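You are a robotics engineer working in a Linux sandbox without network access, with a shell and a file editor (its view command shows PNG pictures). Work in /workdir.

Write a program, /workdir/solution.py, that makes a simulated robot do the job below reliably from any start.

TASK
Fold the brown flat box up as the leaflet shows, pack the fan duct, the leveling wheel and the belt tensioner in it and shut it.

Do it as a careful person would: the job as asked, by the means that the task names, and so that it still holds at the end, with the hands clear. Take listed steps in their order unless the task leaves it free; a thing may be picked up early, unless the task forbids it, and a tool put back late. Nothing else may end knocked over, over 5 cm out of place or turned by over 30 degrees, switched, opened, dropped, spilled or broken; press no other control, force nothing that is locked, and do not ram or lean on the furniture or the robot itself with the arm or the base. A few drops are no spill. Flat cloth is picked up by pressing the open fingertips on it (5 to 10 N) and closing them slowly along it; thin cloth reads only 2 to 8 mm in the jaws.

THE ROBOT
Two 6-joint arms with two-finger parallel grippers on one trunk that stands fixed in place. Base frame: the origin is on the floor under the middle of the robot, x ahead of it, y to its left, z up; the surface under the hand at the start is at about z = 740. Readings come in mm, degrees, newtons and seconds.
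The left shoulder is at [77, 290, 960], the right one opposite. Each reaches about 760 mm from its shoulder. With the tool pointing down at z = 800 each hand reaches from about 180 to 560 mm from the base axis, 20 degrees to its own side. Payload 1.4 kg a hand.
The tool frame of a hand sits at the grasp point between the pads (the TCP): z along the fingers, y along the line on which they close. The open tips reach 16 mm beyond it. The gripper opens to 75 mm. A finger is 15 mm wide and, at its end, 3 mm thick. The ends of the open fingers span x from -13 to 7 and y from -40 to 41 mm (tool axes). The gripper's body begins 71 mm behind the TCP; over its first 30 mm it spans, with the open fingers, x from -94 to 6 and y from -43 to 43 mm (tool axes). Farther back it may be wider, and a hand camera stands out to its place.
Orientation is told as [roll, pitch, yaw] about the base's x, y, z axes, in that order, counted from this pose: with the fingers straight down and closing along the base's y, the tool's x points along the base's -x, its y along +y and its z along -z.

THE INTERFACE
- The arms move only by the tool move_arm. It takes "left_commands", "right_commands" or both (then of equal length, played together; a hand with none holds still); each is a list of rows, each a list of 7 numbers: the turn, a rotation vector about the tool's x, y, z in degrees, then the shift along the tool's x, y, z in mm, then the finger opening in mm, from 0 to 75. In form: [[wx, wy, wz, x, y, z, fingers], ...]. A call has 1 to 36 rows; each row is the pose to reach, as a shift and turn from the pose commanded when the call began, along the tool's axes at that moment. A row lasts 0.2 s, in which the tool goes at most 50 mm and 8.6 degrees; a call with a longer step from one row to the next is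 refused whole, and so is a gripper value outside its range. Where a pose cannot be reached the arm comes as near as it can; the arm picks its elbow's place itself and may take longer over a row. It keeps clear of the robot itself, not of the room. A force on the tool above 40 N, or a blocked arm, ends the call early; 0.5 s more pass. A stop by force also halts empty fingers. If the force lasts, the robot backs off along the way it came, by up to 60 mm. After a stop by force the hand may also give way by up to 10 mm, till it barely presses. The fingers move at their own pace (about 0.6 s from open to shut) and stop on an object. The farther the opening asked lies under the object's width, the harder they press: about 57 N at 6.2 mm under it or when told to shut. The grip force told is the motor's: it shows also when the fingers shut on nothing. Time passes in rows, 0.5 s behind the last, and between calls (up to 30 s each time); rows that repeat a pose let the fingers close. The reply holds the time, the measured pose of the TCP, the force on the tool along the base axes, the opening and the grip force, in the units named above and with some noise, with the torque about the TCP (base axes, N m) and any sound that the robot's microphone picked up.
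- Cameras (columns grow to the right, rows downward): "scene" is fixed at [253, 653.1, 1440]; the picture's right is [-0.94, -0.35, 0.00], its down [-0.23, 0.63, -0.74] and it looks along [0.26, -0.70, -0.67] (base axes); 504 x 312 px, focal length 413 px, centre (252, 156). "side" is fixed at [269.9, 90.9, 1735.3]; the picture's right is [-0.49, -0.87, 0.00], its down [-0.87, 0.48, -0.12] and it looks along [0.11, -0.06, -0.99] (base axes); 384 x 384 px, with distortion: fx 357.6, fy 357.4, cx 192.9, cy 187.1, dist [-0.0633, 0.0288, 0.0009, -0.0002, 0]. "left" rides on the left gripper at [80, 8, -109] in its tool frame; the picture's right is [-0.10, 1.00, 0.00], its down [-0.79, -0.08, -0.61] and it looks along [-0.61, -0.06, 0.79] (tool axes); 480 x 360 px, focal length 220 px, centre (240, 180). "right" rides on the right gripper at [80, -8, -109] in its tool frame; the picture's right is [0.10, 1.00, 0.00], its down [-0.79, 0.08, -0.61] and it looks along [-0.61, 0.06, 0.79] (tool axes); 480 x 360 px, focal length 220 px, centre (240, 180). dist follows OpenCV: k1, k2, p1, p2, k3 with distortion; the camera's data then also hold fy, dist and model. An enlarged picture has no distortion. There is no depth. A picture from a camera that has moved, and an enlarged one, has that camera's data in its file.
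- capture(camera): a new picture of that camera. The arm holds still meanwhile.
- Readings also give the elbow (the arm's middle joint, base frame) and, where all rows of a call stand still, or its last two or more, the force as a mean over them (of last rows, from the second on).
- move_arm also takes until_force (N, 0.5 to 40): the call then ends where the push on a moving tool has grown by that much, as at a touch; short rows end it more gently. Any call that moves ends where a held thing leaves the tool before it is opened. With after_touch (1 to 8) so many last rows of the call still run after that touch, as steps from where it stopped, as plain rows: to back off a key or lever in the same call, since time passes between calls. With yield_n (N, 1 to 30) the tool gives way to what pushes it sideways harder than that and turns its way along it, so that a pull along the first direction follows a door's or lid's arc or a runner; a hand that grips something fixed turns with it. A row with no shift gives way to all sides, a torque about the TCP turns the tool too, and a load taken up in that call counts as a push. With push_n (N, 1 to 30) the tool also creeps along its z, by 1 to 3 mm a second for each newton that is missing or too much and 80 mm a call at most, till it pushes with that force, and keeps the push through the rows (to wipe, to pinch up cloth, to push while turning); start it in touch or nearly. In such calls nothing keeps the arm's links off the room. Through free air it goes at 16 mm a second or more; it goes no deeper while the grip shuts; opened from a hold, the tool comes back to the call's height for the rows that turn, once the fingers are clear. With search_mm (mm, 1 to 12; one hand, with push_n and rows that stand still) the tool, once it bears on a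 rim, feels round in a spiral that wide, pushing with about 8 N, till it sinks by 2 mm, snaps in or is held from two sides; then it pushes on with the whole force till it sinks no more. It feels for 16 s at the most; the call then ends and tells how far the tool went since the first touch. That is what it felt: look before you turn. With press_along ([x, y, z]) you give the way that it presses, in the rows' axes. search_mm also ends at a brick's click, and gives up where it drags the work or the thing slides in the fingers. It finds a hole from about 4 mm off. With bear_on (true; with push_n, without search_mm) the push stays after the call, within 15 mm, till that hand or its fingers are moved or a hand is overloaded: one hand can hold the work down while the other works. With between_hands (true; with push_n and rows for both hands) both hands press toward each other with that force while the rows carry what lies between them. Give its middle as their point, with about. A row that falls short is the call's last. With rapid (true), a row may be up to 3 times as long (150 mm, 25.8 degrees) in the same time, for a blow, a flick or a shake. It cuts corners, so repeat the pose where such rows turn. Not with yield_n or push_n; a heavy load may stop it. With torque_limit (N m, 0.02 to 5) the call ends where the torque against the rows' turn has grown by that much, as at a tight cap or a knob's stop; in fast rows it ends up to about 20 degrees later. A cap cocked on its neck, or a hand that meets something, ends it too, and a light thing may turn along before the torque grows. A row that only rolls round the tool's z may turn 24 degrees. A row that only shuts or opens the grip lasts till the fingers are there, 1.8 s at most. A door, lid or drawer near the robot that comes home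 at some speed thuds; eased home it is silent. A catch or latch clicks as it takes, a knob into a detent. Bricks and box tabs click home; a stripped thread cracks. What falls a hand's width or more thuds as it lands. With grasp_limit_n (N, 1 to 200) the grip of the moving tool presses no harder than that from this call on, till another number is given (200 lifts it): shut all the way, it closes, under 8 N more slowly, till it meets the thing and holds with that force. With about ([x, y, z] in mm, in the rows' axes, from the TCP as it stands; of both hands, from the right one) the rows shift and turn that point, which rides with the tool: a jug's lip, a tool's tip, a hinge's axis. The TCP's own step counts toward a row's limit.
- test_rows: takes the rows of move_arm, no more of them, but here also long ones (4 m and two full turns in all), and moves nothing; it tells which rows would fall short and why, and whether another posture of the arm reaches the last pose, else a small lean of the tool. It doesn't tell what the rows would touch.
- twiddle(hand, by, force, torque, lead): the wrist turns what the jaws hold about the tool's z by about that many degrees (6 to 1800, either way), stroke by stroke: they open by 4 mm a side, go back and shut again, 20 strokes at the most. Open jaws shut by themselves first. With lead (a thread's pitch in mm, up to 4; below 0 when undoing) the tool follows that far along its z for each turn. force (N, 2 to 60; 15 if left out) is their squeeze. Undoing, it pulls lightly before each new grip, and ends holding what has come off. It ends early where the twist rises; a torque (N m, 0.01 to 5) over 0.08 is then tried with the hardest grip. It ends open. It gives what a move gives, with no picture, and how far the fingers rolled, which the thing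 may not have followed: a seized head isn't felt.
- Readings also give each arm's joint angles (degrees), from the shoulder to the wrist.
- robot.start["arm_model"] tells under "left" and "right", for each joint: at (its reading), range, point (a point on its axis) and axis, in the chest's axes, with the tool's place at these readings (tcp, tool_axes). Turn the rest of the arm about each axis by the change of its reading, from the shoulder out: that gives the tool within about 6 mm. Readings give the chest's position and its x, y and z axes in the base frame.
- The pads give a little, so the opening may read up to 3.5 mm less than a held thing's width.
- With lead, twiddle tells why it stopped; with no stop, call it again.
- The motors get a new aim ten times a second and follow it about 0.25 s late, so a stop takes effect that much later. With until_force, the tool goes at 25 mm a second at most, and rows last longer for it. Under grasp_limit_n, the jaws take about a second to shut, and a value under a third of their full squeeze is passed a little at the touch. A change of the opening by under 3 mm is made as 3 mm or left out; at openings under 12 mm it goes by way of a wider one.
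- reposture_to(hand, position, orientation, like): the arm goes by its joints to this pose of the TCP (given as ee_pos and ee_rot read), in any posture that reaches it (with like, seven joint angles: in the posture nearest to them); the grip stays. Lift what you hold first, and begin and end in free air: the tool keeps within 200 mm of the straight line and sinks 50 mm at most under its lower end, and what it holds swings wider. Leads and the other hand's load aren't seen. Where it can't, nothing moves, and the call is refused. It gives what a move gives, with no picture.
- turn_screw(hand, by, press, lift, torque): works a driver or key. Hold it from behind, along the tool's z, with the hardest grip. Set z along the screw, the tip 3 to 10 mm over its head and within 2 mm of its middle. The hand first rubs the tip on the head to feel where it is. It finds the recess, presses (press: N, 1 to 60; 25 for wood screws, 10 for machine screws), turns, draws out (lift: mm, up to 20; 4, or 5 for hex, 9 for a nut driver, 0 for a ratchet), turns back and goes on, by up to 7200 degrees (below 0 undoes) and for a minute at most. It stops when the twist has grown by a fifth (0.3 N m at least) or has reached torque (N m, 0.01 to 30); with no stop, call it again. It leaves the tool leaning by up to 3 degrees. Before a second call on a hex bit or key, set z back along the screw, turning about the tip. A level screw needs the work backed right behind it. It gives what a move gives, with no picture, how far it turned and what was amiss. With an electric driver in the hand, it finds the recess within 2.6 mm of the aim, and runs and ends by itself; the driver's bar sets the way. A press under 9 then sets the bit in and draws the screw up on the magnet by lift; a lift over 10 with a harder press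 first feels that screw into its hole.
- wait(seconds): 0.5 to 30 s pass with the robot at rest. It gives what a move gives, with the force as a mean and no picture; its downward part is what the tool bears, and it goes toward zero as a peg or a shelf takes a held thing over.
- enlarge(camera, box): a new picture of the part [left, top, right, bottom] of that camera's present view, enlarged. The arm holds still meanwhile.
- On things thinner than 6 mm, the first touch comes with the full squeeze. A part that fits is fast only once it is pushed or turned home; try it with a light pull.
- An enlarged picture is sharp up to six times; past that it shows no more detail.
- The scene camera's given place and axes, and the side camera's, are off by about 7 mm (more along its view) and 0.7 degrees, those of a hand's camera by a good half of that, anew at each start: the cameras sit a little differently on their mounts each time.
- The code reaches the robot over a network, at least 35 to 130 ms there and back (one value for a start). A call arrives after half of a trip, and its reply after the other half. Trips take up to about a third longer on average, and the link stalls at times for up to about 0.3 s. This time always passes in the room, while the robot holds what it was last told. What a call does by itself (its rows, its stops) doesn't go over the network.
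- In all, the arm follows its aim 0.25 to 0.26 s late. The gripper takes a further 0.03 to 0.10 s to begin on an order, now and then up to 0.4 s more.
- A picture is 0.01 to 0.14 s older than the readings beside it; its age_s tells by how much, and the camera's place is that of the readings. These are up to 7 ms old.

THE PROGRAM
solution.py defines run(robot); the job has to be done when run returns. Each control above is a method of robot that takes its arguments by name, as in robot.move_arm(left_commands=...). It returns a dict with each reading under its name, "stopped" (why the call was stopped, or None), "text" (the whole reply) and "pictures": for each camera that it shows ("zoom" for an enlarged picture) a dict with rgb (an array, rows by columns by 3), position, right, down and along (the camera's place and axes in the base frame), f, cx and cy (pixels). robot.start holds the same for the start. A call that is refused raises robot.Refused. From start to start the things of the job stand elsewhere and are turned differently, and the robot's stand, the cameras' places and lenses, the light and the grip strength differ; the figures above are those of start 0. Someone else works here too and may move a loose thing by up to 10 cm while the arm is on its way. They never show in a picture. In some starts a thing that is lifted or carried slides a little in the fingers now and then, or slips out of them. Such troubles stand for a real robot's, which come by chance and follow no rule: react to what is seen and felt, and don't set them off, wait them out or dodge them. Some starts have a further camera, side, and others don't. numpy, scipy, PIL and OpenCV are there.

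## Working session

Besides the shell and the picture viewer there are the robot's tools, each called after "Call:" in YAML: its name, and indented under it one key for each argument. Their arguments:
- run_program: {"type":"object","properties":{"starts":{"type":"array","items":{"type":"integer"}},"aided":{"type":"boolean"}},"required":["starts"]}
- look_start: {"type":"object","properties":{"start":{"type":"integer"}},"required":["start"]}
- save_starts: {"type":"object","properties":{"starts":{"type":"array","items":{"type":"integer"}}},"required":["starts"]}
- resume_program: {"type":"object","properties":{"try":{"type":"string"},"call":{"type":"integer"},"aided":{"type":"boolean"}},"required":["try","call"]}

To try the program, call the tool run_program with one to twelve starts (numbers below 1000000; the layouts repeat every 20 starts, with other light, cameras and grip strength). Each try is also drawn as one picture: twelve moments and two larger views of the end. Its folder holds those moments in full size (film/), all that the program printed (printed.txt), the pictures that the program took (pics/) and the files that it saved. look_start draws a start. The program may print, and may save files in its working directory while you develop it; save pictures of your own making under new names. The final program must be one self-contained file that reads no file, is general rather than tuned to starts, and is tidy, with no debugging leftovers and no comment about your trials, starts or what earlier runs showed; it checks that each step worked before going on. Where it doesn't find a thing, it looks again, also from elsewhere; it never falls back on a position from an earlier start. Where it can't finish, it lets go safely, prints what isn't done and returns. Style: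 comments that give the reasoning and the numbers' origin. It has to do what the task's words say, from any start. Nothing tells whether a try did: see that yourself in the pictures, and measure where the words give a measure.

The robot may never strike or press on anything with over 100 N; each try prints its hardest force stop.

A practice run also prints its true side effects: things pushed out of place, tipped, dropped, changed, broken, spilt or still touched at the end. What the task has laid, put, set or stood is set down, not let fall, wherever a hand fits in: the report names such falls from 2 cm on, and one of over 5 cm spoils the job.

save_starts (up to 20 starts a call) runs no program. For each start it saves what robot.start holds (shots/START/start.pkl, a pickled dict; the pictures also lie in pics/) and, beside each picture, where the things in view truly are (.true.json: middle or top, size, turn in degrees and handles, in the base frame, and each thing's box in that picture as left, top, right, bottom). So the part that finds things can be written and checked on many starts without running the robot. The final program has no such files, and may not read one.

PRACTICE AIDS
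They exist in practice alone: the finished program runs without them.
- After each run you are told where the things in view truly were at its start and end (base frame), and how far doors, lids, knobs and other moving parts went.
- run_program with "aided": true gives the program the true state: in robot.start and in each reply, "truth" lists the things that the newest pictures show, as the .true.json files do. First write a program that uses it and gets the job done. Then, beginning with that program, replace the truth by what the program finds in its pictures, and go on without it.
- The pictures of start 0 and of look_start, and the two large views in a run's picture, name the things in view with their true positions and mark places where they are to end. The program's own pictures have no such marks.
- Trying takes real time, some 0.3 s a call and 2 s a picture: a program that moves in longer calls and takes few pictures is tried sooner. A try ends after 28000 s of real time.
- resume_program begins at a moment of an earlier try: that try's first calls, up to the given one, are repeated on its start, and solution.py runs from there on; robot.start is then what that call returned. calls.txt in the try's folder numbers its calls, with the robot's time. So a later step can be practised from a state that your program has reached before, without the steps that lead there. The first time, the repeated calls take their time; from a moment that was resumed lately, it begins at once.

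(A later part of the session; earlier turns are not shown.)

```bash
cd /workdir; sed -n 260,500p src/g_job.py; cat src/h_run.py src/mk.sh src/z_dev.py
```

```text
        """Tip the box up by its front wall, over the back crease: the lid stays on the table and bends up on it."""
        grip = tip_at([-63.2, 0, 22], leaning(Y, 15, -90))
        self.clear_away()
        self.take(grip)
        self.slide([self.cleared(place, BOX_ROOM)], BOX_ROOM)
        self.outcomes('back wall', (36, 15), 'lid')

        def tipped(a):
            hinge = pose([0, 0, -3 * min(a / 20, 1)]) @ inv(folded({'back wall': a})['back wall'])
            return self.at('left', hinge @ grip, 0)
        level = self.eyes.tool('left')
        try:
            self.go({'left': [tipped(a) for a in np.linspace(0, 84, 10)]}, mm=25, rest=1)
            self.wait(4)
        finally:        # whatever happens, the box is set down before it is let go
            reached = apart(level, self.eyes.tool('left'))[1]
            self.go({'left': [tipped(a) for a in np.linspace(reached, 0, 9)[1:]]}, mm=25, rest=1)
        self.release(slack=8)

    def pinch(self, hand, name, tip, toward, flip):
        """Rows for a hand that holds a panel by its faces, with its tips at a point of the blank, from a side."""
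        side = unit([*toward, 0])
        grip = tip_at([*tip, CARD / 2], frame(-side, flip * np.cross(Z, side)))

        def row(angles={}, back=0.0, gap=0.0):
            return self.at(hand, folded({**self.angles(), **angles})[name] @ backed(grip, back), gap)
        return row

    def twist(self, hand, pinch, peak, rest, seconds):
        """Bend a pinched panel to the peak angles, hold it, ease it back to about where it will rest, and let go."""
        def ramp(a, b, count):
            return [pinch({name: a[name] + s * (b[name] - a[name]) for name in b}) for s in np.linspace(0, 1, count)[1:]]
        self.go({hand: ramp(self.angles(), peak, 11)}, rest=1)
        self.wait(seconds)
        self.go({hand: ramp(peak, rest, 5) + [pinch(rest, gap=28)] * 2 + [pinch(rest, 60, 28)]}, mm=25)

    def wing_in(self, which, place):
        """The left hand turns the box so that the right one can roll a wing over, from the lid's free end."""
        s, name = SIDE[which], which + ' lid wing'
        pinch = self.pinch('right', name, (203, s * 103), (0.966, s * 0.26), -s)
        if self.held is None:
            self.clear_away()
        self.carry(self.cleared(place, BOX_ROOM), BOX_ROOM)
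        self.approach(right=lambda: pinch(back=55, gap=45))
        self.outcomes(name, (90, 55, 10), 'back wall', 'lid', 'lid flap')
        self.go({'right': [pinch(gap=45), pinch()]}, mm=25, rest=2)
        self.twist('right', pinch, {name: 165, 'back wall': 41}, {name: 92, 'back wall': 39}, 5)
        self.look(['right'], slack=6)

    def flap_in(self):
        """Fold the flap to about 62 degrees. Short of square, it presses on the front wall and holds the lid shut."""
        holder = self.holder('right', [-15, 10], [-1, 0.3, 0], 28, -90)
        pinch = self.pinch('left', 'lid flap', (248, 0), (1, 0), 1)
        self.approach(left=lambda: pinch(back=55, gap=45))
        self.approach(right=lambda: holder(70))
        self.outcomes('lid flap', (62, 30, 0), 'back wall', 'lid')
        self.go({'right': self.landing(holder, 16)})
        self.go({'left': [pinch(gap=45), pinch()]}, mm=25, rest=2)
        self.twist('left', pinch, {'back wall': 16, 'lid': 0, 'lid flap': 116},
                   {'back wall': 33, 'lid': 0, 'lid flap': 62}, 3)
        self.go({'right': [holder(8), holder(70)]})
        self.look(slack=4)

    # ---- packing

    def packed(self, name):
        """Whether a part lies on the bottom, out of the way of the wings and the flap."""
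        low, high = np.percentile(apply(inv(self.eyes.box()) @ self.places[name], PARTS[name].shape), (0, 100), axis=0)
        return low[0] > -50 and high[0] < 68 and low[1] > -74 and high[1] < 74

    def grasp(self, name):
        """The fingertips' place, the yaw and the lean with which the right hand takes a part across its width.

        The hand leans alike at the berth, so the part stays level. 15 degrees keep it off the lid, and at 38 its
        camera nears the table. Between them it leans just enough to reach with the elbow bent by 40 degrees.
        """
        part, place, arm = PARTS[name], self.places[name], self.hands.arm['right']
        tip = apply(place, [*part.grip, 5])
        heading = np.degrees(np.arctan2(*(tip - arm.shoulder)[1::-1]))
        yaw = heading if name == 'leveling wheel' else heading + (yaw_of(place) - heading + 90) % 180 - 90
        ends = pose(tip, rot(Z, yaw)), self.eyes.box() @ pose([*part.berth[:2], 35], rot(Z, part.berth[2]))
        for lean in range(15, 39):
            if all(arm.posture(self.eyes.reading_for('right', T @ tip_at(NO_FORCE, leaning(-X, lean))))[2] > 40 for T in ends):
                break
        return tip, yaw, lean

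    def hover(self, name):
        """Bring the right hand before a part, till it shows whole and where it was last seen."""
        for _ in range(5):
            tip, yaw, lean = self.grasp(name)
            self.travel(right=self.at('right', backed(tip_at(tip, rot(Z, yaw) @ leaning(-X, lean)), 70), 75, box=np.eye(4)))
            last, found = self.places[name], part_in(self.eyes, self.eyes.snap('right')[0], name)
            if not found:
                self.find_part(name)
                continue
            self.places[name], whole = found
            turned = 0 if name == 'leveling wheel' else abs((yaw_of(inv(last) @ found[0]) + 90) % 180 - 90)
            if whole and apart(last, found[0])[0] < 15 and turned < 10:
                return
        raise Snag(f'the {name} does not show clearly')

    def pack(self, name):
        """Take a part and set it down in its berth."""
        def source(up, gap, back=0.0):
            return self.at('right', backed(tip_at(tip + up * Z, rot(Z, yaw) @ leaning(-X, lean)), back), gap, box=np.eye(4))

        def target(up, gap, shift=NO_FORCE):
            spot = offset + shift + [*part.berth[:2], CARD + 5 + up]
            return self.aim('right', spot, rot(Z, part.berth[2]) @ leaning(-X, lean), gap=gap)
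        part = PARTS[name]
        self.park('left')
        self.hover(name)
        if self.packed(name):
            return
        tip, yaw, lean = self.grasp(name)
        offset = rot(Z, yaw_of(self.places[name]) - yaw + part.berth[2]) @ [*part.grip, 0]
        # A part travels low, and rises over the 46 mm wall only 130 mm before its berth.
        way = apply(inv(self.eyes.box()), tip) * [1, 1, 0] - [*part.berth[:2], 0]
        far = np.linalg.norm(way) > 170
        self.go({'right': [source(0, 75, back) for back in (30, 20, 13, 8, 4, 0)]}, mm=20, rest=1)
        self.go({'right': [source(0, 0)]}, rest=3, grasp_limit_n=30)
        self.go({'right': [source(28 if far else 56, 0)]}, mm=15)
        try:
            if self.hands.gap('right') > 12:
                self.go({'right': [target(56, 0, 130 * unit(way) if far else way), target(56, 0)]}, mm=25, rest=1)
            if self.hands.gap('right') < 12:
                raise Snag(f'the {name} is not in the fingers')
            self.look()
            self.go({'right': [target(up, 0) for up in (56, 18, 12, 8, 5, 2, 0)]}, mm=12, rest=1)
        except Snag:
            if self.hands.gap('right') > 12:        # set it down where it is
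                T = self.hands.read('right')
                self.go({'right': [(pose([*T[:2, 3], TABLE + TIP + 6], T[:3, :3]), 0)]}, mm=10, until_force=8)
            raise
        gap = self.hands.gap('right') + 12
        self.go({'right': [target(0, gap)] * 2 + [target(30, gap), target(85, 75)]}, mm=20, grasp_limit_n=200)
        self.look(slack=6)
        self.find_part(name)

    # ---- shutting

    def lid_shut(self):
        angles = self.angles()
        return angles['back wall'] > 78 and angles['back wall'] + angles['lid'] > 172

    def shut(self):
        """The left hand brings the lid down, and the right fingers, standing on the front wall, guide its flap in."""
        def heel(x, z, lean, press=0.0):
            """The right fingertips, by the corner on which they stand."""
            R = leaning(-X, lean, 180)
            return self.aim('right', [x, 0, z] + 5 * R[:, 0], R, -press * Z, 55)

        def corner(wall, lid, back=0.0, up=0.0, push=0.0):
            """The left fingers behind the lid's free end. They keep 50 mm aside, clear of the right hand's camera."""
            end = apply(panel_frame('lid', {'back wall': wall, 'lid': lid}), [123, -50, 0])
            return self.aim('left', end + [7 + back, 0, up - 22], leaning(X, 8, -90), -push * X)

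        def face(wall, lid, push, lean=52, off=2):
            """The left fingertips on the lid's outer face, 100 mm from its crease."""
            P = panel_frame('lid', {'back wall': wall, 'lid': lid})
            R = leaning([*cos_sin(-30), 0], lean, np.interp(lean, [15, 42], [-90, -130]))
            return self.aim('left', apply(P, [100, -50, -off]), R, push * P[:3, 2])
        self.park('left')
        x = self.foothold - 4
        self.approach(right=lambda: heel(x, 85, 36))
        for attempt in range(3):
            self.go({'right': self.landing(lambda z, n=0: heel(x, z, 36, n), 16, 46)[2 * bool(attempt):]}, rest=1)
            self.look(['right'], slack=2)
            miss = self.foothold - self.tip('right')[0]
            if abs(miss) < 2.2 or attempt == 2:
                break
            x += np.clip(0.8 * miss, -6, 6)
        wall, lid = self.angles()['back wall'], self.angles()['lid']
        if wall + lid < 100:
            self.approach(left=lambda: corner(wall, lid, 18, 60))
            way = [corner(wall + (75 - wall) * s, lid + max(12 - lid, 0) * s, push=2) for s in np.linspace(0.2, 1, 5)]
            way = [corner(wall, lid, 18), corner(wall, lid), *way, face(85, max(lid, 20), 2, 15), face(90, max(lid, 30), 2, 27)]
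        else:       # it has been down before
            self.approach(left=lambda: face(wall, lid, 0, 42, 50))
            way = [face(wall, lid, 0, 42)]
        self.cases = [{'back wall': a, 'lid': b, 'lid flap': c}
                      for a, b, c in ((88, 94, 86), (82, 72, 65), (80, 52, 62), (62, 35, 62), (48, 15, 62))]
        self.go({'left': way + [face(90, max(lid, 45), 2, 42), face(90, 64, 2)]}, mm=16)
        # The flap's edge now lies on the right fingers. As they stand up, they push it over the inside of the box.
        self.go({'right': [heel(x, 46, lean, 16) for lean in (31, 24, 17, 8, 0)]}, deg=3, rest=1)
        for push in (7, 11, 16, 20):
            self.go({'left': [face(90, 74, push - 3), face(90, 80, push)]}, mm=4, rest=2)
            # The left tip is 95 mm high while the edge sticks on the fingers, and 76 mm if it stands on the wall.
            height = self.tip('left')[2]
            if height < 69:
                break
            self.go({'right': [heel(x, 46, lean, 16) for lean in (6, -3, 0)]}, deg=3)
        if height < 69:
            self.go({'left': [face(90, 82, 4)]}, mm=6)
        else:
            self.foothold += 2 * (height < 85)
            self.go({'left': [face(90, 64, 0), face(85, 45, 0, 42, 25)]}, mm=8)
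        self.go({'right': [heel(x, 46, 8, 8), heel(x, 47, 12), heel(x - 10, 53, 18), heel(x - 45, 85, 30)]}, mm=10)
        if height < 69:
            for lid, push in ((88, 7), (92, 12)):
                self.go({'left': [face(90, lid, push)]}, mm=3, rest=2)
            self.wait(3)
            self.go({'left': [face(90, 92, 6)] + [face(90, lid, 0) for lid in (86, 76, 60)]}, mm=5)
        self.go({'left': [(pose([0, 0, 70]) @ self.hands.command['left'][0], 0)]})
        self.wait(5)
        self.look(slack=4)

    # ---- all of it

    def steps(self):
        """Each step as (what, check, action, and where the box must lie for it)."""
        def over(name, angle):
            return lambda: self.angles()[name] > angle
        # The box comes 100 mm nearer at most, for a far blank means a far table edge.
        flat = (max(328, self.eyes.state[0] - 100), 120, 0), FLAT_ROOM
        turned, last = ((368, 160, 84), FRONT_ROOM), ((370, 135, 108), BOX_ROOM)
        for h in HANDS:
            yield f'start the {h} side', over(h + ' side', 10), partial(self.start_side, h), *flat
        for h in HANDS[::-1]:
            yield f'fold the {h} side up', over(h + ' side', 68), partial(self.side_up, h), *flat
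        for end in ('back', 'front'):
            for h in HANDS[::-1]:
                yield f'fold the {h} {end} ear in', over(f'{h} {end} ear', 68), partial(self.ear_in, h, end), *turned
        yield 'start the front wall', lambda: self.front_edge()[2] > 10.5, self.start_front, *turned
        yield 'raise the front wall', over('front wall', 35), self.front_up, *turned
        yield 'lock the front wall', self.front_locked, self.lock_front, (356, 152, 84), WALL_ROOM
        self.eyes.lock(LOCKED)
        yield 'fold the back wall up', over('back wall', 27), partial(self.back_wall_up, (355, 140, 90))
        for h, place in zip(HANDS, ((420, 260, 242), (455, 250, 266))):
            yield f'fold the {h} wing in', over(h + ' lid wing', 82), partial(self.wing_in, h, place)
        yield 'fold the flap in', over('lid flap', 46), self.flap_in, *last
        for name in PARTS:
            yield f'pack the {name}', partial(self.packed, name), partial(self.pack, name), *last
        yield 'shut the lid', self.lid_shut, self.shut, *last


def run(robot):
    job = Job(robot)
    try:
        job.survey()
        for step in job.steps():
            job.achieve(*step)
        print('The box is folded, packed and shut.')
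    except (Trouble, Snag, robot.Refused) as trouble:
        print(f'Not done: {trouble}. The steps after it are left undone.')
        job.let_go()
    for hand in HANDS:
        with suppress(Snag, robot.Refused):
            job.park(hand)
# usage: mk.sh final | mk.sh RESUME STOP   (RESUME: None or "('try', step)")
cd /workdir/src
if [ "$1" = final ]; then cat [a-h]_*.py > ../solution.py
else (cat [a-g]_*.py z_dev.py; echo "RESUME = $1; STOP = $2") > ../solution.py; fi
python3 -m py_compile ../solution.py


# ================================================================ DEV ONLY
import pickle, sys, time, traceback
np.set_printoptions(precision=1, suppress=True, linewidth=250)
SHORT={'left side':'LS','right side':'RS','front wall':'FW','wall top':'WT','inner wall':'IW','back wall':'BW','lid':'LID','lid flap':'LF','left front ear':'LFE','right front ear':'RFE','left back ear':'LBE','right back ear':'RBE','left lid wing':'LW','right lid wing':'RW'}
DEV=open('dev.txt','w',buffering=1)
def dev(*a): DEV.write(' '.join(str(x) for x in a)+'\n')
_print=print
def print(*a):
    dev('PRINT',*a); _print(*a)
def slim(r): return {a:b for a,b in r.items() if a not in ('pictures','truth','text','arm_model')}
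def i3(v): return '(%s)'%' '.join('%.0f'%x for x in v)
def caller():
    f=sys._getframe(2); out=[]
    while f:
        n=f.f_code.co_name
        if n=='achieve' or n=='run': break
        if n not in ('go','wait','snap','call','<listcomp>','<lambda>','dev_look','dev_part'): out.append('%s:%d'%(n,f.f_lineno))
        f=f.f_back
    return '<'.join(out[:1]+out[1:][-1:])
class Spy:
    def __init__(s, robot, start):
        s.r, s.start, s.Refused = robot, start, robot.Refused
        s.n, s.log, s.angles, s.box, s.things, s.job, s.shown, s.tilt, s.looks = 0, [], {}, None, {}, None, {}, 0, []
        s.note(robot.start); s.last = robot.start; s.caps={}
    def note(s, r):
        s.fresh = []
        for t in r.get('truth') or []:
            s.things[t['name']] = t
            if 'now' in t and t['name'][15:] in SHORT: s.angles[t['name'][15:]] = t['now']; s.fresh.append(t['name'][15:])
            if t['name'] == 'brown flat box': s.box = on_table(*t['centre'][:2], t['yaw'] + 90); s.tilt = t['tilt']
    def changes(s):
        o=''
        if s.box is not None:
            b=np.r_[s.box[:2,3],yaw_of(s.box),s.tilt]
            if np.abs(b-s.shown.get('box',0)).max()>0.9: o+=' box%s'%i3(b); s.shown['box']=b
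        for k in s.fresh:
            if abs(s.angles[k]-s.shown.get(k,0))>1.9: o+=' %s %.0f'%(SHORT[k],s.angles[k]); s.shown[k]=s.angles[k]
        for k in PARTS:
            if k in s.things:
                t=s.things[k]; b=np.r_[t['centre'],t['yaw']+90,t['tilt']]
                if np.abs(b-s.shown.get(k,0)).max()>1.5: o+=' %s%s'%(k.split()[1],i3(b)); s.shown[k]=b
        return o
    def __getattr__(s, k):
        f = getattr(s.r, k)
        def call(**kw):
            who=caller(); r = f(**kw); s.n += 1; s.note(r); o=''
            if 'left_ee_pos' in r: s.last = r
            if k=='capture': s.caps[kw['camera']]=(s.n,{a:b for a,b in r['pictures'][kw['camera']].items() if a!='rgb'})
            else:
                j=s.job; keep=j.hands.last; j.hands.last=r
                for h in HANDS:
                    if h+'_commands' in kw or (k=='wait' and j.tip(h)[2]<140):
                        o+=' %s%s g%.0f F%s'%(h[0].upper(),i3(j.tip(h)),r[h+'_finger_gap'],i3(j.eyes.box()[:3,:3].T@r[h+'_force']))
                j.hands.last=keep
                for key in r:
                    if key=='heard' or 'out of reach' in key or (key=='stopped' and r[key]): o+=' !!%s: %s'%(key,str(r[key])[:150])
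            c=s.changes()
            s.log.append(dict(n=s.n, call=k, kw=kw, who=who, last=slim(s.last), angles=dict(s.angles), box=s.box, state=s.job.eyes.state.copy()))
            if k!='capture' or c: dev('%3d %3.0f'%(s.n,s.last['time_s']),who,o,'|'+c if c else '')
            return r
        return call
_look,_best,_part=Eyes.look,Eyes.best_fit,part_in
def dev_best(E,*a):
    f=_best(E,*a); E.fits.append(f); return f
def dev_look(E,hands,cases=({},),slack=1.0,stray=(132,48)):
    s=E.robot; E.fits=[]; t=time.process_time()
    rec=dict(hands=list(hands),cases=cases,slack=slack,stray=stray,state=E.state.copy(),spread=E.spread.copy(),locked=set(E.locked),mount=dict(E.mount),last=slim(E.hands.last))
    ok=_look(E,hands,cases,slack,stray)
    rec.update(caps={h:s.caps[h] for h in hands},angles=dict(s.angles),fresh=list(s.fresh),box=s.box,n=s.n,ok=ok,after=E.state.copy(),things={k:s.things.get(k) for k in PARTS}); s.looks.append(rec)
    o=' '.join('[sc %.0f n %.0f sh %.2f su %.0f]'%f[:4] for f in (E.fits[:1]+[max(E.fits[1:],key=lambda f:f.score)] if len(E.fits)>1 else E.fits))
    o+=' at%s'%i3(E.state[:3])
    if s.box is not None:
        d=inv(s.box)@E.box(); o+=' err%s'%i3(np.r_[d[:2,3],yaw_of(d)])
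    for k,a in E.angles().items():
        if k in s.angles and abs(a-s.angles[k])>5 and k in s.fresh or k in cases[0]: o+=' %s %.0f/%.0f'%(SHORT[k],a,s.angles.get(k,np.nan))
    dev('%3d     LOOK'%s.n,''.join(h[0] for h in hands),'' if ok else 'FAILED',o,'%.1fs'%(time.process_time()-t))
    return ok
def dev_part(E,p,name):
    r=_part(E,p,name); s=E.robot; t=s.things.get(name)
    if r:
        o=i3(np.r_[r[0][:3,3],yaw_of(r[0])])
        if t: o+=' true%s'%i3(np.r_[t['centre'],t['yaw']+90])
        if s.box is not None: o+=' inbox%s'%i3((inv(E.box())@r[0])[:3,3])
    dev('%3d     PART'%s.n,p.hand[0],name,o+' whole %d'%r[1] if r else None)
    return r
Eyes.look,Eyes.best_fit,part_in=dev_look,dev_best,dev_part
def run(robot):
    ck=pickle.load(open('/workdir/runs/%s/ck_%s.pkl'%RESUME,'rb')) if RESUME else None
    start=ck['start'] if ck else robot.start
    if not ck: pickle.dump({k:v for k,v in start.items() if k!='text'},open('start.pkl','wb'))
    spy=Spy(robot,start); j=spy.job=Job(spy); H,E=j.hands,j.eyes
    def save(k):
        pickle.dump(dict(start={a:b for a,b in start.items() if a not in('text','truth')},spy={a:getattr(spy,a) for a in ('n','angles','box','things','shown','tilt')},x0=x0,
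            H=dict(last=slim(H.last),command=H.command,clicks=H.clicks),latest={h:H.arm[h].latest for h in HANDS},
            E={a:getattr(E,a) for a in ('state','spread','locked','mount')},
            j={a:b for a,b in vars(j).items() if a not in ('hands','eyes','go','wait','angles')}),open('ck_%d.pkl'%k,'wb'))
    try:
        if ck:
            vars(spy).update(ck['spy']); x0=E.state[0]=ck['x0']
        else:
            j.survey(); x0=E.state[0]; dev('mount',{h:(inv(E.given_mount[h])@E.mount[h])[:3,3] for h in HANDS},'tray',len(j.tray))
        for k,step in enumerate(j.steps()):
            if ck and k<RESUME[1]: continue
            if ck and k==RESUME[1]:
                vars(H).update(ck['H']); vars(E).update(ck['E']); vars(j).update(ck['j'])
                for h in HANDS: H.arm[h].latest=ck['latest'][h]
            save(k); dev('== %d %s (call %d)'%(k,step[0],spy.n))
            j.achieve(*step)
            if k==STOP: break
        else:
            print('The box is folded, packed and shut.')
    except (Trouble, Snag, robot.Refused) as trouble:
        print(f'Not done: {trouble}.')
        j.let_go()
    except Exception:
        print(traceback.format_exc())
    try:
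        for hand in HANDS:
            with suppress(Snag, robot.Refused):
                j.park(hand)
        spy.wait(seconds=2)
    finally:
        dev('END',{SHORT[k]:round(v) for k,v in spy.angles.items()})
        pickle.dump(dict(log=spy.log,looks=spy.looks),open('log.pkl','wb'))
```

```bash
cd /workdir; cat dev/show.sh; grep -n "==\|PRINT" runs/055_start11/dev.txt | head -50
```

```text
# show.sh RUN_startN from to   (steps)
awk -v a="$2" -v b="$3" '/^== /{p=($2>=a && $2<=b)} p' /workdir/runs/$1/dev.txt | sed -E 's/ *!!stopped: stopped in/ !!/; s/\(the readings are from.*//; s/:[0-9]+<[a-z_]+:[0-9]+//; s/ 0\.[0-9]s$//; s/ +/ /g; s/F\(/(/g' | cut -c1-${4:-170}
10:== 0 start the left side (call 8)
27:== 1 start the right side (call 29)
37:== 2 fold the right side up (call 40)
49:== 3 fold the left side up (call 53)
61:== 4 fold the right back ear in (call 66)
78:== 5 fold the left back ear in (call 85)
88:== 6 fold the right front ear in (call 96)
98:== 7 fold the left front ear in (call 107)
108:== 8 start the front wall (call 118)
119:== 9 raise the front wall (call 130)
129:== 10 lock the front wall (call 141)
169:PRINT lock the front wall: not yet
201:PRINT lock the front wall: the box is not where it was
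239:PRINT lock the front wall: the box is not where it was
294:== 11 fold the back wall up (call 315)
304:== 12 fold the left wing in (call 325)
318:== 13 fold the right wing in (call 339)
327:== 14 fold the flap in (call 347)
337:PRINT fold the flap in: stopped in row 15 (right hand): the arm was blocked (hand on something outside); the commanded pose is now the measured one
360:== 15 pack the fan duct (call 382)
373:== 16 pack the leveling wheel (call 395)
385:== 17 pack the belt tensioner (call 407)
399:== 18 shut the lid (call 421)
424:PRINT shut the lid: not yet
448:PRINT The box is folded, packed and shut.
```

```bash
cd /workdir; awk '/== 9 /,/== 11 /' runs/055_start11/dev.txt | cut -c1-190
```

```text
== 9 raise the front wall (call 130)
131 218 travel:886<front_up:1248  L(1 26 69) g0 F(1 -5 -3) R(-153 1 79) g40 F(3 -3 -1) 
133     LOOK lr  [sc 289 n 274 sh 0.90 su 1] at(369 240 84) err(-2 -2 1) WT 16/22 0.1s
134 222 front_up:1253  L(1 24 4) g0 F(4 -0 23) R(-120 -2 28) g40 F(-2 0 -0) | IW 3 WT 29 FW 4
135 224 front_up:1257  R(-124 -0 31) g2 F(-1 -2 0) | IW 8 WT 41 FW 8
136 229 front_up:1259  R(-64 1 74) g2 F(-16 2 -0) | box(367 240 82 0) IW -11 WT -9 FW 97 LS 72 LFE 114 RFE 109
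137 232 front_up:1260  L(-0 25 3) g0 F(4 -1 24) R(-64 1 74) g2 F(-6 -3 1) 
138 236 front_up:1261  L(-2 25 8) g0 F(2 -5 -3) R(-104 0 104) g36 F(9 -6 0) | IW 1 LS 70 WT 7 LFE 80 FW 53 RFE 82
139 239 front_up:1263  L(-1 27 68) g0 F(0 1 -2) R(-133 1 109) g39 F(5 -4 -0) 
141     LOOK lr  [sc 330 n 312 sh 0.91 su 4] at(368 239 83) err(-1 -1 1) FW 53/53 WT 8/7 IW -0/1 LS 71/70 LFE 80/80 RS 70/70 RFE 82/82 0.4s
== 10 lock the front wall (call 141)
142 242 travel:886<move_box:1059  R(-411 -16 193) g75 F(4 -4 1) 
144 245 travel:886<move_box:1063  L(0 107 77) g40 F(2 -2 0) 
145     LOOK l  [sc 173 n 177 sh 0.94 su 2] at(368 240 82) err(0 -1 0) 0.1s
146 249 take:1023<move_box:1063  L(1 90 24) g2 F(0 -1 0) | box(366 240 82 0)
147 250 slide:985<move_box:1063  L(-54 93 25) g2 F(0 1 1) | box(357 191 84 0)
148 253 release:1028<move_box:1064  L(0 111 84) g30 F(1 -1 -4) 
149     LOOK l  [sc 189 n 188 sh 0.94 su 0] at(359 190 84) err(-1 -2 -0) 0.1s
150 256 travel:886<lock_front:1334  L(25 26 70) g0 F(-1 4 0) R(-151 -1 82) g0 F(1 -2 1) 
152     LOOK lr  [sc 323 n 316 sh 0.88 su 4] at(358 190 84) err(-1 -1 0) 0.2s
153 261 front_over:1295<lock_front:1334  L(26 24 3) g0 F(3 -0 23) R(-137 2 37) g0 F(-1 1 0) | box(356 191 84 0)
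154 263 steer:859<lock_front:1334  R(-77 -1 85) g0 F(-5 3 -1) | box(356 190 84 0) WT 9 FW 81 RFE 86 LFE 86
155 264 steer:859<lock_front:1334  R(-64 -0 79) g0 F(-10 6 -0) | WT 12 FW 90 RFE 92 LFE 91
156 266 steer:859<lock_front:1334  R(-46 0 69) g10 F(-3 -0 3) | IW 9 WT 34 FW 97 RFE 111 LFE 111
157 268 steer:859<lock_front:1334  R(-58 -3 55) g46 F(1 -1 7) | WT 44 IW 12 RFE 121 LFE 121
158 270 steer:859<lock_front:1334  R(-61 -1 48) g58 F(-3 1 9) | WT 51 FW 99 LS 72 RFE 128 LFE 128 RS 72
159 271 steer:859<lock_front:1334  R(-51 0 50) g36 F(-4 1 14) | WT 57 IW 14 LS 76 RFE 130 LFE 130 RS 76
160 274 front_over:1303<lock_front:1334  R(-48 1 52) g30 F(-5 -1 15) 
161 275 front_over:1303<lock_front:1334  R(-47 0 53) g30 F(-4 -1 12) | WT 60 RFE 132 LFE 132
162 277 front_over:1307<lock_front:1334  R(-46 -1 54) g17 F(1 -1 10) | IW 8 WT 64
163 278 front_over:1308<lock_front:1334  R(-44 -2 54) g0 F(0 -0 9) | FW 96 LS 78 RFE 129 LFE 130 RS 78
164 280 front_over:1310<lock_front:1334  R(-44 -2 54) g0 F(-0 -0 13) 
165 282 front_over:1310<lock_front:1334  R(-45 -2 52) g0 F(-2 1 18) | WT 66
166 284 front_over:1310<lock_front:1334  R(-45 -1 51) g0 F(-3 2 20) | RFE 131 LFE 131
167 286 front_over:1310<lock_front:1334  R(-44 -0 51) g0 F(-3 1 24) 
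168 289 front_over:1307<lock_front:1334  R(-38 -3 55) g14 F(-1 0 7) | WT 72 LS 81 RS 81
169 290 front_over:1308<lock_front:1334  R(-45 -2 53) g0 F(1 -1 6) | FW 94 RFE 128 LFE 129
170 292 front_over:1310<lock_front:1334  R(-45 -2 53) g0 F(-0 0 10) 
171 294 front_over:1310<lock_front:1334  R(-46 -2 51) g0 F(-1 -0 15) 
172 296 front_over:1310<lock_front:1334  R(-46 -1 50) g0 F(-3 1 21) 
173 298 front_over:1310<lock_front:1334  R(-46 -0 50) g0 F(-3 0 23) | WT 74 RFE 130
174 301 front_over:1307<lock_front:1334  R(-39 -3 54) g16 F(-0 2 6) | WT 78 FW 91 LS 84 RFE 127 RS 84
175 303 front_over:1308<lock_front:1334  R(-46 -2 53) g0 F(-0 -1 6) | RFE 124 LFE 126
176 305 front_over:1310<lock_front:1334  R(-46 -2 52) g0 F(-0 1 11) 
177 307 front_over:1310<lock_front:1334  R(-47 -2 51) g0 F(-1 -1 15) 
178 309 front_over:1310<lock_front:1334  R(-47 -1 50) g0 F(-4 3 21) 
179 310 front_over:1310<lock_front:1334  R(-47 -0 49) g0 F(-4 1 23) 
180 312 front_over:1311<lock_front:1334  R(-37 -2 51) g19 F(-0 1 9) | WT 88 LS 92 RFE 101 RS 90
181 314 front_over:1312<lock_front:1334  L(24 25 68) g0 F(-0 -1 -1) R(-65 2 78) g30 F(1 -1 -0) | box(356 190 84 1) IW 2 WT 50 FW 60 LFE 82 RFE 84 LS 80 RS 83
183     LOOK lr  [sc 159 n 192 sh 0.78 su 7] at(357 189 84) err(-1 -2 0) FW 61/60 WT 33/50 IW 20/2 LS 80/80 LFE 82/82 RS 76/83 RFE 82/84 0.3s
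PRINT lock the front wall: not yet
184 318 travel:886<lock_front:1334  L(25 26 69) g0 F(0 -0 -0) R(-150 -0 82) g0 F(1 -0 1) | box(356 191 84 0) FW 56
186     LOOK lr  [sc 278 n 299 sh 0.83 su 9] at(358 189 84) err(-2 -2 0) WT 35/49 IW 19/2 RFE 77/83 0.1s
187 322 front_over:1295<lock_front:1334  L(25 24 3) g0 F(4 -1 22) R(-106 0 51) g0 F(-1 1 0) 
188 324 steer:859<lock_front:1334  R(-55 -1 75) g0 F(-6 3 1) | box(356 190 84 0) FW 77 RFE 87 LFE 86
189 326 steer:859<lock_front:1334  R(-51 -1 66) g0 F(-8 6 2) | WT 65 LFE 88
190 328 steer:859<lock_front:1334  R(-82 -1 34) g45 F(-3 -0 5) | IW 4 WT 99 FW 13 RFE 82 LFE 80
191 329 steer:859<lock_front:1334  R(-86 8 8) g58 F(-7 5 1) | FW 27 WT 51 IW 1
192 331 steer:859<lock_front:1334  R(-72 5 21) g36 F(6 -8 0) | FW 56
193 333 front_over:1303<lock_front:1334  R(-79 4 6) g31 F(-2 -0 6) | FW 47 WT 56
194 335 front_over:1303<lock_front:1334  R(-78 4 7) g31 F(-5 0 2) 
195 337 front_over:1307<lock_front:1334  R(-75 1 13) g16 F(2 -0 -0) | FW 66 WT 44 IW -2 LFE 83 LS 78 RS 80
196 338 front_over:1308<lock_front:1334  R(-69 -1 18) g2 F(-11 8 1) | FW 85 WT 10 IW -5 RFE 88 LFE 88
197 340 front_over:1310<lock_front:1334  R(-70 -1 18) g2 F(-1 0 6) 
198 342 front_over:1310<lock_front:1334  R(-70 -1 17) g3 F(-1 1 10) 
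199 344 front_over:1310<lock_front:1334  R(-71 -0 16) g3 F(0 0 14) 
200 345 front_over:1310<lock_front:1334  R(-72 -1 16) g3 F(-1 2 17) 
201 349 front_over:1307<lock_front:1334  R(-73 0 17) g16 F(-2 0 -0) | FW 68 WT 27 IW -1 RFE 84 LFE 83
202 350 front_over:1308<lock_front:1334  R(-69 0 19) g2 F(-1 0 -0) | FW 85 WT 8 IW -5 RFE 88 LFE 88 RS 78
203 352 front_over:1310<lock_front:1334  R(-70 -0 18) g2 F(1 -1 4) 
204 354 front_over:1310<lock_front:1334  R(-71 0 17) g3 F(-1 1 9) 
205 356 front_over:1310<lock_front:1334  R(-71 -0 16) g3 F(-2 1 15) 
206 358 front_over:1310<lock_front:1334  R(-72 -0 16) g3 F(-3 3 16) | WT 10
207 361 front_over:1307<lock_front:1334  R(-74 0 17) g16 F(1 -0 -1) | box(356 189 84 0) FW 68 WT 26 IW -1 RFE 84 LFE 83
208 362 front_over:1308<lock_front:1334  R(-70 -0 20) g2 F(1 -1 0) | FW 85 WT 8 IW -4 RFE 88 LFE 88 LS 76
209 364 front_over:1310<lock_front:1334  R(-70 -1 19) g2 F(-1 0 4) | box(355 189 84 0)
210 366 front_over:1310<lock_front:1334  R(-71 -0 18) g3 F(-3 1 9) 
211 368 front_over:1310<lock_front:1334  R(-72 0 16) g3 F(-2 1 15) | WT 11
212 370 front_over:1310<lock_front:1334  R(-72 0 16) g3 F(-0 1 17) 
213 372 front_over:1311<lock_front:1334  R(-75 1 15) g20 F(-3 1 3) | FW 64 WT 28 IW -0 RFE 82 LFE 81
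214 374 front_over:1312<lock_front:1334  L(24 27 69) g0 F(0 -0 -2) R(-67 -0 81) g30 F(1 -1 0) | box(358 204 84 6) WT 31 FW 49 BW 6
216     LOOK lr FAILED [sc -2 n 130 sh 0.49 su 12] [sc 0 n 133 sh 0.49 su 6] at(358 189 84) err(-15 -1 0) FW 57/49 WT 35/31 IW 19/-0 LS 81/75 LFE 81/80 RS 81/78 RFE 77/82 1.6s
PRINT lock the front wall: the box is not where it was
217 377 let_go:900  L(47 31 118) g20 F(-0 -0 -0) 
218 378 let_go:900  R(-72 0 134) g50 F(-3 3 -2) | box(358 204 84 0) FW 43
219 382 travel:886<find_box:923  R(-359 -11 195) g73 F(3 -3 1) 
220 384 travel:886<find_box:926  L(-0 39 226) g75 F(2 5 -3) 
222     LOOK lr  [sc 375 n 379 sh 0.94 su 9] at(359 198 84) err(-6 -1 0) FW 46/43 WT 17/31 IW 12/-0 LS 75/75 LFE 83/80 RS 80/78 RFE 73/82 0.3s
223 386 travel:886<lock_front:1334  L(26 24 71) g0 F(-0 -1 1) R(-151 -1 84) g0 F(0 -2 2) 
225     LOOK lr  [sc 333 n 322 sh 0.91 su 6] at(358 201 84) err(-3 -1 0) WT 12/31 IW 16/-0 RFE 72/82 0.1s
226 390 front_over:1295<lock_front:1334  L(26 25 4) g0 F(3 -0 23) R(-139 0 37) g0 F(-0 1 -0) 
227 393 steer:859<lock_front:1334  R(-71 -1 89) g0 F(-5 4 -1) | WT 40 FW 49
228 394 steer:859<lock_front:1334  R(-56 -0 74) g0 F(-8 5 0) | WT 37 FW 43
229 396 steer:859<lock_front:1334  R(-50 3 59) g10 F(-0 -1 1) 
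230 398 steer:859<lock_front:1334  R(-80 4 30) g45 F(-2 1 1) | WT 30 FW 24
231 399 steer:859<lock_front:1334  R(-78 0 27) g58 F(8 -6 -1) | box(357 204 84 0) FW 17
232 401 steer:859<lock_front:1334  R(-65 1 25) g35 F(-2 1 -0) | FW 31
233 403 front_over:1303<lock_front:1334  R(-68 1 8) g33 F(0 -2 6) | box(357 203 84 0) FW -0
234 405 front_over:1303<lock_front:1334  R(-66 1 8) g33 F(-0 -0 3) 
235 406 front_over:1307<lock_front:1334  R(-64 -2 13) g16 F(1 -1 -0) | FW 15
236 408 front_over:1308<lock_front:1334  R(-63 -3 17) g0 F(-0 2 0) 
237 410 front_over:1310<lock_front:1334  R(-70 1 8) g0 F(-2 1 4) | RFE 78 RS 86
238 412 front_over:1310<lock_front:1334  R(-70 2 6) g0 F(1 -1 9) 
239 414 front_over:1310<lock_front:1334  R(-71 2 5) g0 F(-3 3 10) | FW 7
240 415 front_over:1310<lock_front:1334  R(-71 3 5) g0 F(-3 2 15) | FW 3
241 419 front_over:1307<lock_front:1334  R(-64 -1 18) g17 F(1 -0 -1) | FW 15 RS 83
242 420 front_over:1308<lock_front:1334  R(-63 -2 21) g0 F(1 -1 0) 
243 422 front_over:1310<lock_front:1334  R(-72 0 9) g0 F(-2 2 1) | RS 85
244 424 front_over:1310<lock_front:1334  R(-73 1 7) g0 F(-0 0 6) | FW 12
245 426 front_over:1310<lock_front:1334  R(-73 2 5) g0 F(-2 1 11) | FW 0 RS 88
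246 428 front_over:1310<lock_front:1334  R(-74 2 4) g0 F(-1 2 14) 
247 432 front_over:1307<lock_front:1334  R(-65 -2 19) g17 F(1 -0 -0) | FW 14 RS 83
248 434 front_over:1308<lock_front:1334  R(-64 -3 22) g0 F(-1 -0 -0) 
249 436 front_over:1310<lock_front:1334  R(-72 0 8) g0 F(-3 1 1) | RFE 73 RS 86
250 438 front_over:1310<lock_front:1334  R(-73 1 7) g0 F(-2 1 6) | FW 10
251 440 front_over:1310<lock_front:1334  R(-74 2 4) g0 F(-6 4 13) | FW -0 RS 88
252 441 front_over:1310<lock_front:1334  R(-74 2 4) g0 F(-3 1 15) | box(357 203 85 0)
253 443 front_over:1311<lock_front:1334  R(-62 1 10) g20 F(-0 0 1) | FW 9 RS 83
254 445 front_over:1312<lock_front:1334  L(24 26 69) g0 F(-0 -1 -1) R(-63 -1 82) g30 F(1 -1 -0) | FW 14
256     LOOK lr FAILED [sc 28 n 144 sh 0.52 su 2] [sc 31 n 145 sh 0.52 su 2] at(358 201 84) err(-2 -2 -1) FW 45/14 WT 12/30 IW 16/0 LS 76/75 LFE 82/80 RS 82/83 RFE 72/72 2.0s
PRINT lock the front wall: the box is not where it was
257 449 let_go:900  L(48 29 117) g20 F(0 2 -1) 
258 450 let_go:900  R(-70 2 134) g50 F(10 -6 1) 
259 453 travel:886<find_box:923  R(-371 -11 196) g73 F(2 -3 2) 
260 455 travel:886<find_box:926  L(-2 40 227) g75 F(-0 -0 -1) 
262     LOOK lr  [sc 89 n 216 sh 0.61 su 2] [sc 281 n 339 sh 0.82 su 38] at(356 192 85) err(-11 0 -0) FW 18/14 WT 24/30 IW 9/0 LS 76/75 LFE 82/80 RS 85/83 RFE 77/72 2.0s
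263 460 travel:886<lock_front:1331  L(1 24 72) g0 F(1 -0 2) R(-139 -1 85) g40 F(-3 2 1) 
265     LOOK lr  [sc 274 n 274 sh 0.88 su 10] at(357 197 85) err(-6 -0 -0) WT 25/30 IW 8/0 0.2s
266 464 front_up:1253<lock_front:1331  L(1 24 3) g0 F(3 -1 24) R(-103 -2 57) g40 F(-0 1 -0) | WT 33 FW 25
267 466 front_up:1257<lock_front:1331  R(-119 -1 43) g2 F(-1 0 0) | box(357 202 85 0)
268 472 front_up:1259<lock_front:1331  R(-61 -0 73) g2 F(-10 0 -1) | box(356 202 84 0) IW -9 WT -2 FW 94 LFE 104 RFE 106 RS 77
269 475 front_up:1260<lock_front:1331  L(0 25 3) g0 F(3 -1 25) R(-60 -0 73) g2 F(-7 -2 0) 
270 479 front_up:1261<lock_front:1331  L(-1 26 7) g0 F(0 -2 -1) R(-104 1 104) g36 F(4 -3 -2) | IW 0 WT 26 LFE 80 FW 49 RFE 82
271 482 front_up:1263<lock_front:1331  L(-1 26 68) g0 F(-0 1 -1) R(-133 0 109) g39 F(2 -3 -0) 
273     LOOK lr  [sc 346 n 327 sh 0.96 su 2] at(357 197 85) err(-5 -1 1) FW 51/49 WT 14/26 IW 11/0 LS 76/75 LFE 78/80 RS 81/77 RFE 71/82 0.4s
274 483 travel:886<lock_front:1334  L(24 26 71) g0 F(-2 4 1) R(-149 1 82) g0 F(-1 0 1) 
276     LOOK lr  [sc 326 n 332 sh 0.87 su 2] at(357 198 85) err(-4 -1 1) WT 12/26 IW 13/0 RFE 71/82 0.1s
277 487 front_over:1295<lock_front:1334  L(25 25 4) g0 F(2 -0 22) R(-134 2 43) g0 F(-2 0 -0) 
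278 490 steer:859<lock_front:1334  R(-71 -1 87) g0 F(-4 3 -0) | WT 34 FW 70 LFE 83
279 491 steer:859<lock_front:1334  R(-60 -0 78) g0 F(-2 1 1) | WT 41 FW 76 RFE 86 LFE 85
280 492 steer:859<lock_front:1334  R(-45 0 66) g10 F(-2 1 2) | IW 5 WT 56 FW 85 RFE 94 LFE 96
281 494 steer:859<lock_front:1334  R(-59 -2 50) g45 F(-1 1 5) | IW 10 WT 76 FW 77 RFE 91 LS 82 LFE 93 RS 82
282 496 steer:859<lock_front:1334  R(-69 -1 36) g58 F(-1 1 7) | WT 94 IW 14 FW 72 RFE 88 LFE 89 LS 90 RS 90
283 498 steer:859<lock_front:1334  R(-60 0 40) g38 F(-3 1 10) | WT 89 IW 22
284 499 front_over:1303<lock_front:1334  R(-52 2 18) g31 F(1 0 6) | IW 43 FW 88 WT 98
285 501 front_over:1303<lock_front:1334  R(-51 1 15) g32 F(8 -6 2) | IW 47
286 503 front_over:1307<lock_front:1334  R(-57 -0 14) g20 F(1 -1 -0) | IW 67 WT 93
287 504 front_over:1308<lock_front:1334  R(-61 -0 16) g11 F(7 -4 1) | IW 106 WT 70
288 506 front_over:1310<lock_front:1334  R(-62 0 15) g11 F(-0 0 4) | box(356 201 84 0)
289 508 front_over:1310<lock_front:1334  R(-62 0 14) g11 F(0 1 9) 
290 510 front_over:1310<lock_front:1334  R(-63 1 11) g12 F(-1 1 12) 
291 511 front_over:1310<lock_front:1334  R(-63 1 3) g12 F(-1 1 11) 
292 515 front_over:1307<lock_front:1334  R(-62 2 16) g16 F(2 -1 -1) | box(356 199 83 0) IW 96 WT 73
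293 516 front_over:1308<lock_front:1334  R(-64 3 16) g10 F(6 -2 -0) | IW 108 WT 70
294 518 front_over:1310<lock_front:1334  R(-65 3 15) g11 F(3 -1 2) 
295 520 front_over:1310<lock_front:1334  R(-65 3 14) g11 F(1 1 7) 
296 522 front_over:1310<lock_front:1334  R(-65 4 7) g11 F(-1 1 9) 
297 524 front_over:1310<lock_front:1334  R(-66 4 3) g11 F(-1 -1 13) 
298 528 front_over:1307<lock_front:1334  R(-63 4 14) g15 F(0 0 -1) | box(356 198 83 0) IW 99 WT 72
299 529 front_over:1308<lock_front:1334  R(-65 4 14) g10 F(3 -1 -0) | box(355 198 83 0) IW 108 WT 70
300 531 front_over:1310<lock_front:1334  R(-66 4 13) g10 F(3 -2 2) 
301 533 front_over:1310<lock_front:1334  R(-67 4 12) g11 F(2 -1 7) 
302 535 front_over:1310<lock_front:1334  R(-67 5 6) g11 F(-0 -0 10) | IW 99 WT 80
303 537 front_over:1310<lock_front:1334  R(-67 4 3) g11 F(1 0 13) !!heard: click, click 
304 538 front_over:1311<lock_front:1334  R(-66 5 7) g20 F(0 -0 0) | box(355 197 83 0)
305 541 front_over:1312<lock_front:1334  L(23 26 69) g0 F(-0 -0 -1) R(-63 1 82) g30 F(-7 4 -1) | box(355 198 83 0)
307     LOOK lr  [sc 263 n 248 sh 0.91 su 2] at(356 194 84) err(-4 -1 1) FW 90/89 WT 86/81 IW 95/98 LS 89/88 LFE 89/90 RS 90/89 RFE 90/90 0.3s
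308 544 travel:886<lock_front:1336  R(-365 -16 195) g75 F(4 -5 2) 
309 547 travel:886<lock_front:1336  L(-62 0 99) g75 F(3 4 -1) 
310     LOOK l  [sc 96 n 97 sh 0.99 su 1] at(356 194 83) err(-4 -1 0) 0.0s
311 551 seat_tabs:1323<lock_front:1336  L(-64 -1 49) g75 F(-1 -1 11) 
312 552 seat_tabs:1325<lock_front:1336  L(-63 -0 48) g75 F(-3 -3 18) | WT 84 IW 95 FW 91 RFE 91
313 554 seat_tabs:1325<lock_front:1336  L(-62 3 45) g75 F(-0 -1 26) | WT 89 IW 90
314 555 seat_tabs:1326<lock_front:1336  L(-61 0 109) g75 F(-1 0 -2) 
315     LOOK l  [sc 97 n 98 sh 0.99 su 0] at(355 194 83) err(-4 -1 0) FW 86/89 WT 82/89 IW 94/90 LS 89/89 LFE 90/90 RS 90/89 RFE 90/90 0.1s
== 11 fold the back wall up (call 315)
```

```bash
cd /workdir; for r in 053_start0 055_start12 055_start13; do echo $r; sh dev/show.sh $r 9 10 150 | grep -v "travel\|take\|slide\|release" | head -26; done
```

```text
053_start0
== 9 lock the front wall (call 117)
120 LOOK lr [sc 323 n 326 sh 0.87 su 0] at(358 159 78) err(-0 1 0) WT 16/22
121 194 front_over L(24 26 1) g0 (2 -0 21) R(-152 -0 7) g0 (-3 0 0) 
122 196 steer R(-132 -1 40) g0 (-1 -0 -3) | IW 6 WT 40 FW 13
123 198 steer R(-96 -0 75) g0 (-7 6 1) | FW 47
124 199 steer R(-61 -1 80) g0 (-4 1 0) | WT 43 FW 72 LFE 83
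125 202 steer R(-40 -1 70) g10 (-2 1 3) | IW 8 FW 91 RFE 103 LFE 102
126 204 steer R(-56 -3 53) g46 (1 1 6) | IW 12 WT 56 LS 79 RS 77
127 206 steer R(-69 -1 33) g59 (-1 1 7) | box(359 158 78 0) WT 93 IW 15 FW 77 RFE 95 LFE 89 LS 90 RS 90
128 207 steer R(-59 0 36) g38 (-1 1 10) | WT 87 IW 26
129 209 front_over R(-54 3 9) g31 (2 -1 4) | IW 51 FW 88 WT 97 RFE 90
130 211 front_over R(-53 4 7) g31 (-3 2 1) 
131 213 front_over R(-63 2 7) g16 (-0 -0 -0) !! row 3 (right hand): the held thing left the tool; the commanded pose is now the measured one | IW 108 
132 215 front_over L(24 26 0) g0 (3 -2 24) R(-66 4 11) g16 (7 -4 -1) 
133 216 front_over R(-66 4 11) g9 (-0 -0 1) | box(359 157 78 0) IW 110
134 218 front_over R(-66 4 10) g9 (2 -0 4) 
135 220 front_over R(-66 4 9) g9 (3 -0 8) 
136 222 front_over R(-66 4 6) g9 (-1 2 11) | IW 101 WT 79
137 223 front_over R(-67 4 3) g9 (-0 -0 12) 
138 227 front_over R(-66 5 18) g16 (3 -1 -1) !!heard: click, click | IW 99
139 228 front_over R(-66 6 18) g9 (2 -1 -0) 
140 230 front_over R(-67 4 17) g9 (-9 5 2) 
141 232 front_over R(-67 5 16) g9 (-1 -1 7) 
142 234 front_over R(-67 5 11) g10 (-0 1 11) 
143 236 front_over R(-67 5 2) g9 (0 1 12) | WT 81
144 237 front_over R(-64 5 9) g20 (0 0 -0) 
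055_start12
== 9 raise the front wall (call 150)
153 LOOK lr [sc 232 n 222 sh 0.87 su 1] at(366 158 84) err(4 -1 -0) WT 27/41 IW 12/1
154 246 front_up:1253 L(0 25 3) g0 (4 -2 24) R(-111 -2 38) g40 (-2 1 0) | WT 50 FW 3
155 248 front_up:1257 R(-124 -1 30) g2 (-1 -1 0) | FW 6
156 252 front_up:1259 R(-59 -1 72) g2 (-16 4 -2) | IW -9 WT 6 FW 94 LFE 104 RFE 104
157 256 front_up:1260 L(0 26 3) g0 (3 -0 23) R(-58 -1 72) g2 (-8 -1 -1) 
158 260 front_up:1261 L(-1 27 6) g0 (0 2 -2) R(-104 -0 103) g36 (5 -5 -1) | IW 0 WT 26 LFE 81 FW 52 RFE 83
159 262 front_up:1263 L(-1 27 70) g0 (0 -0 -2) R(-134 -1 110) g39 (5 -6 -1) 
161 LOOK lr [sc 288 n 264 sh 0.95 su 2] at(366 159 84) err(5 -1 -0) FW 50/52 WT 17/26 IW 13/0 LS 73/73 LFE 80/81 RS 74/73 RFE 81/83
== 10 lock the front wall (call 161)
164 LOOK lr [sc 304 n 291 sh 0.90 su 2] at(365 158 84) err(5 -1 -0) WT 15/26 IW 14/0
165 267 front_over L(25 26 2) g0 (2 1 23) R(-136 1 43) g0 (-1 0 -0) 
166 270 steer R(-71 -3 86) g0 (-4 2 -1) | WT 33 FW 72 LFE 83
167 271 steer R(-57 -1 78) g0 (-7 5 2) | IW 2 WT 40 FW 80 RFE 86 LFE 86
168 272 steer R(-45 -1 68) g10 (-1 -0 3) | IW 6 WT 51 FW 87 RFE 98 LFE 99
169 275 steer R(-60 -2 51) g46 (-0 0 6) | IW 11 WT 68 FW 83 LS 80 RS 80
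170 277 steer R(-69 1 34) g58 (-0 -1 8) | WT 93 IW 14 FW 76 RFE 93 LFE 91 LS 90 RS 90
171 278 steer R(-59 1 37) g38 (-2 2 9) | WT 87 IW 25
172 280 front_over R(-55 4 10) g31 (-1 1 5) | IW 50 FW 88 WT 98 RFE 90
173 282 front_over R(-53 3 12) g31 (-2 1 2) 
174 284 front_over R(-61 3 13) g14 (-1 1 -0) !! row 3 (right hand): the held thing left the tool; the commanded pose is now the measured one | IW 97 W
175 286 front_over L(25 25 1) g0 (2 -0 25) R(-62 3 13) g16 (-3 2 -2) | box(364 153 84 0) IW 92 WT 77 LS 88
176 287 front_over R(-64 3 13) g9 (0 -1 -0) | IW 109 WT 71
177 289 front_over R(-65 2 12) g9 (-0 1 5) 
178 291 front_over R(-65 2 11) g9 (2 -1 9) 
179 293 front_over R(-65 3 8) g10 (2 -2 10) !!heard: click, click | IW 100 WT 80
055_start13
== 9 raise the front wall (call 129)
132 LOOK lr [sc 275 n 280 sh 0.89 su 1] at(373 157 85) err(0 -0 -0) WT 20/30 IW 7/-1
133 230 front_up:1253 L(-0 25 2) g0 (3 -0 22) R(-118 -1 29) g40 (-2 0 0) | IW 2 WT 35 FW 3
134 233 front_up:1257 R(-124 -0 30) g2 (-1 -0 -0) | IW 5 WT 45 FW 6
135 237 front_up:1259 R(-59 0 75) g2 (3 -11 1) | IW -10 WT 4 FW 94 LFE 103 RFE 103
136 241 front_up:1260 L(-0 26 2) g0 (3 -0 22) R(-59 0 74) g2 (-4 -4 1) 
137 245 front_up:1261 L(-2 27 7) g0 (0 0 -2) R(-104 1 103) g36 (-5 4 -2) | IW 1 WT 24 LFE 78 FW 52 RFE 82
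138 248 front_up:1263 L(0 26 71) g0 (0 0 -1) R(-133 -0 109) g39 (3 -4 -1) 
140 LOOK lr [sc 320 n 297 sh 0.95 su 3] at(373 159 85) err(1 1 -0) FW 51/52 WT 14/24 IW 13/1 LS 73/72 LFE 82/78 RS 74/73 RFE 81/82
== 10 lock the front wall (call 140)
143 LOOK lr [sc 313 n 300 sh 0.87 su 2] at(372 159 85) err(1 1 -0) WT 15/24 IW 12/1
144 254 front_over L(25 26 1) g0 (3 0 23) R(-133 1 40) g0 (-1 1 0) 
145 257 steer R(-72 -2 85) g0 (-6 5 -1) | WT 27 FW 74 RFE 84 LFE 84
146 258 steer R(-58 -0 77) g0 (-5 4 1) | WT 31 FW 84 RFE 87 LFE 87
147 260 steer R(-46 -0 68) g10 (-2 1 2) | IW 6 WT 42 FW 92 RFE 102 LFE 103
148 262 steer R(-58 -2 53) g45 (1 0 5) | WT 56 IW 10 LS 79 RFE 105 RS 79
149 264 steer R(-69 -1 31) g59 (-2 3 6) | WT 94 FW 85 IW 14 RFE 93 LFE 91 LS 90 RS 91
150 265 steer R(-58 1 35) g36 (-3 1 8) | box(373 156 85 0) IW 19 RFE 91
151 267 front_over R(-53 2 12) g31 (0 1 5) | IW 51 FW 88 WT 98
152 269 front_over R(-52 2 10) g31 (2 -2 1) 
153 271 front_over R(-60 1 9) g18 (-0 0 0) !! row 4 (right hand): the held thing left the tool; the commanded pose is now the measured one | IW 94 WT 
154 273 front_over L(25 25 1) g0 (2 1 25) R(-61 1 9) g16 (0 -0 -3) | box(372 156 85 0) IW 96
155 275 front_over R(-64 1 9) g9 (4 -3 -0) | IW 108
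156 277 front_over R(-65 1 8) g9 (-1 1 2) | box(372 155 85 0)
157 279 front_over R(-65 1 7) g9 (3 -2 7) 
158 281 front_over R(-65 1 6) g9 (-1 1 10) | IW 106
```

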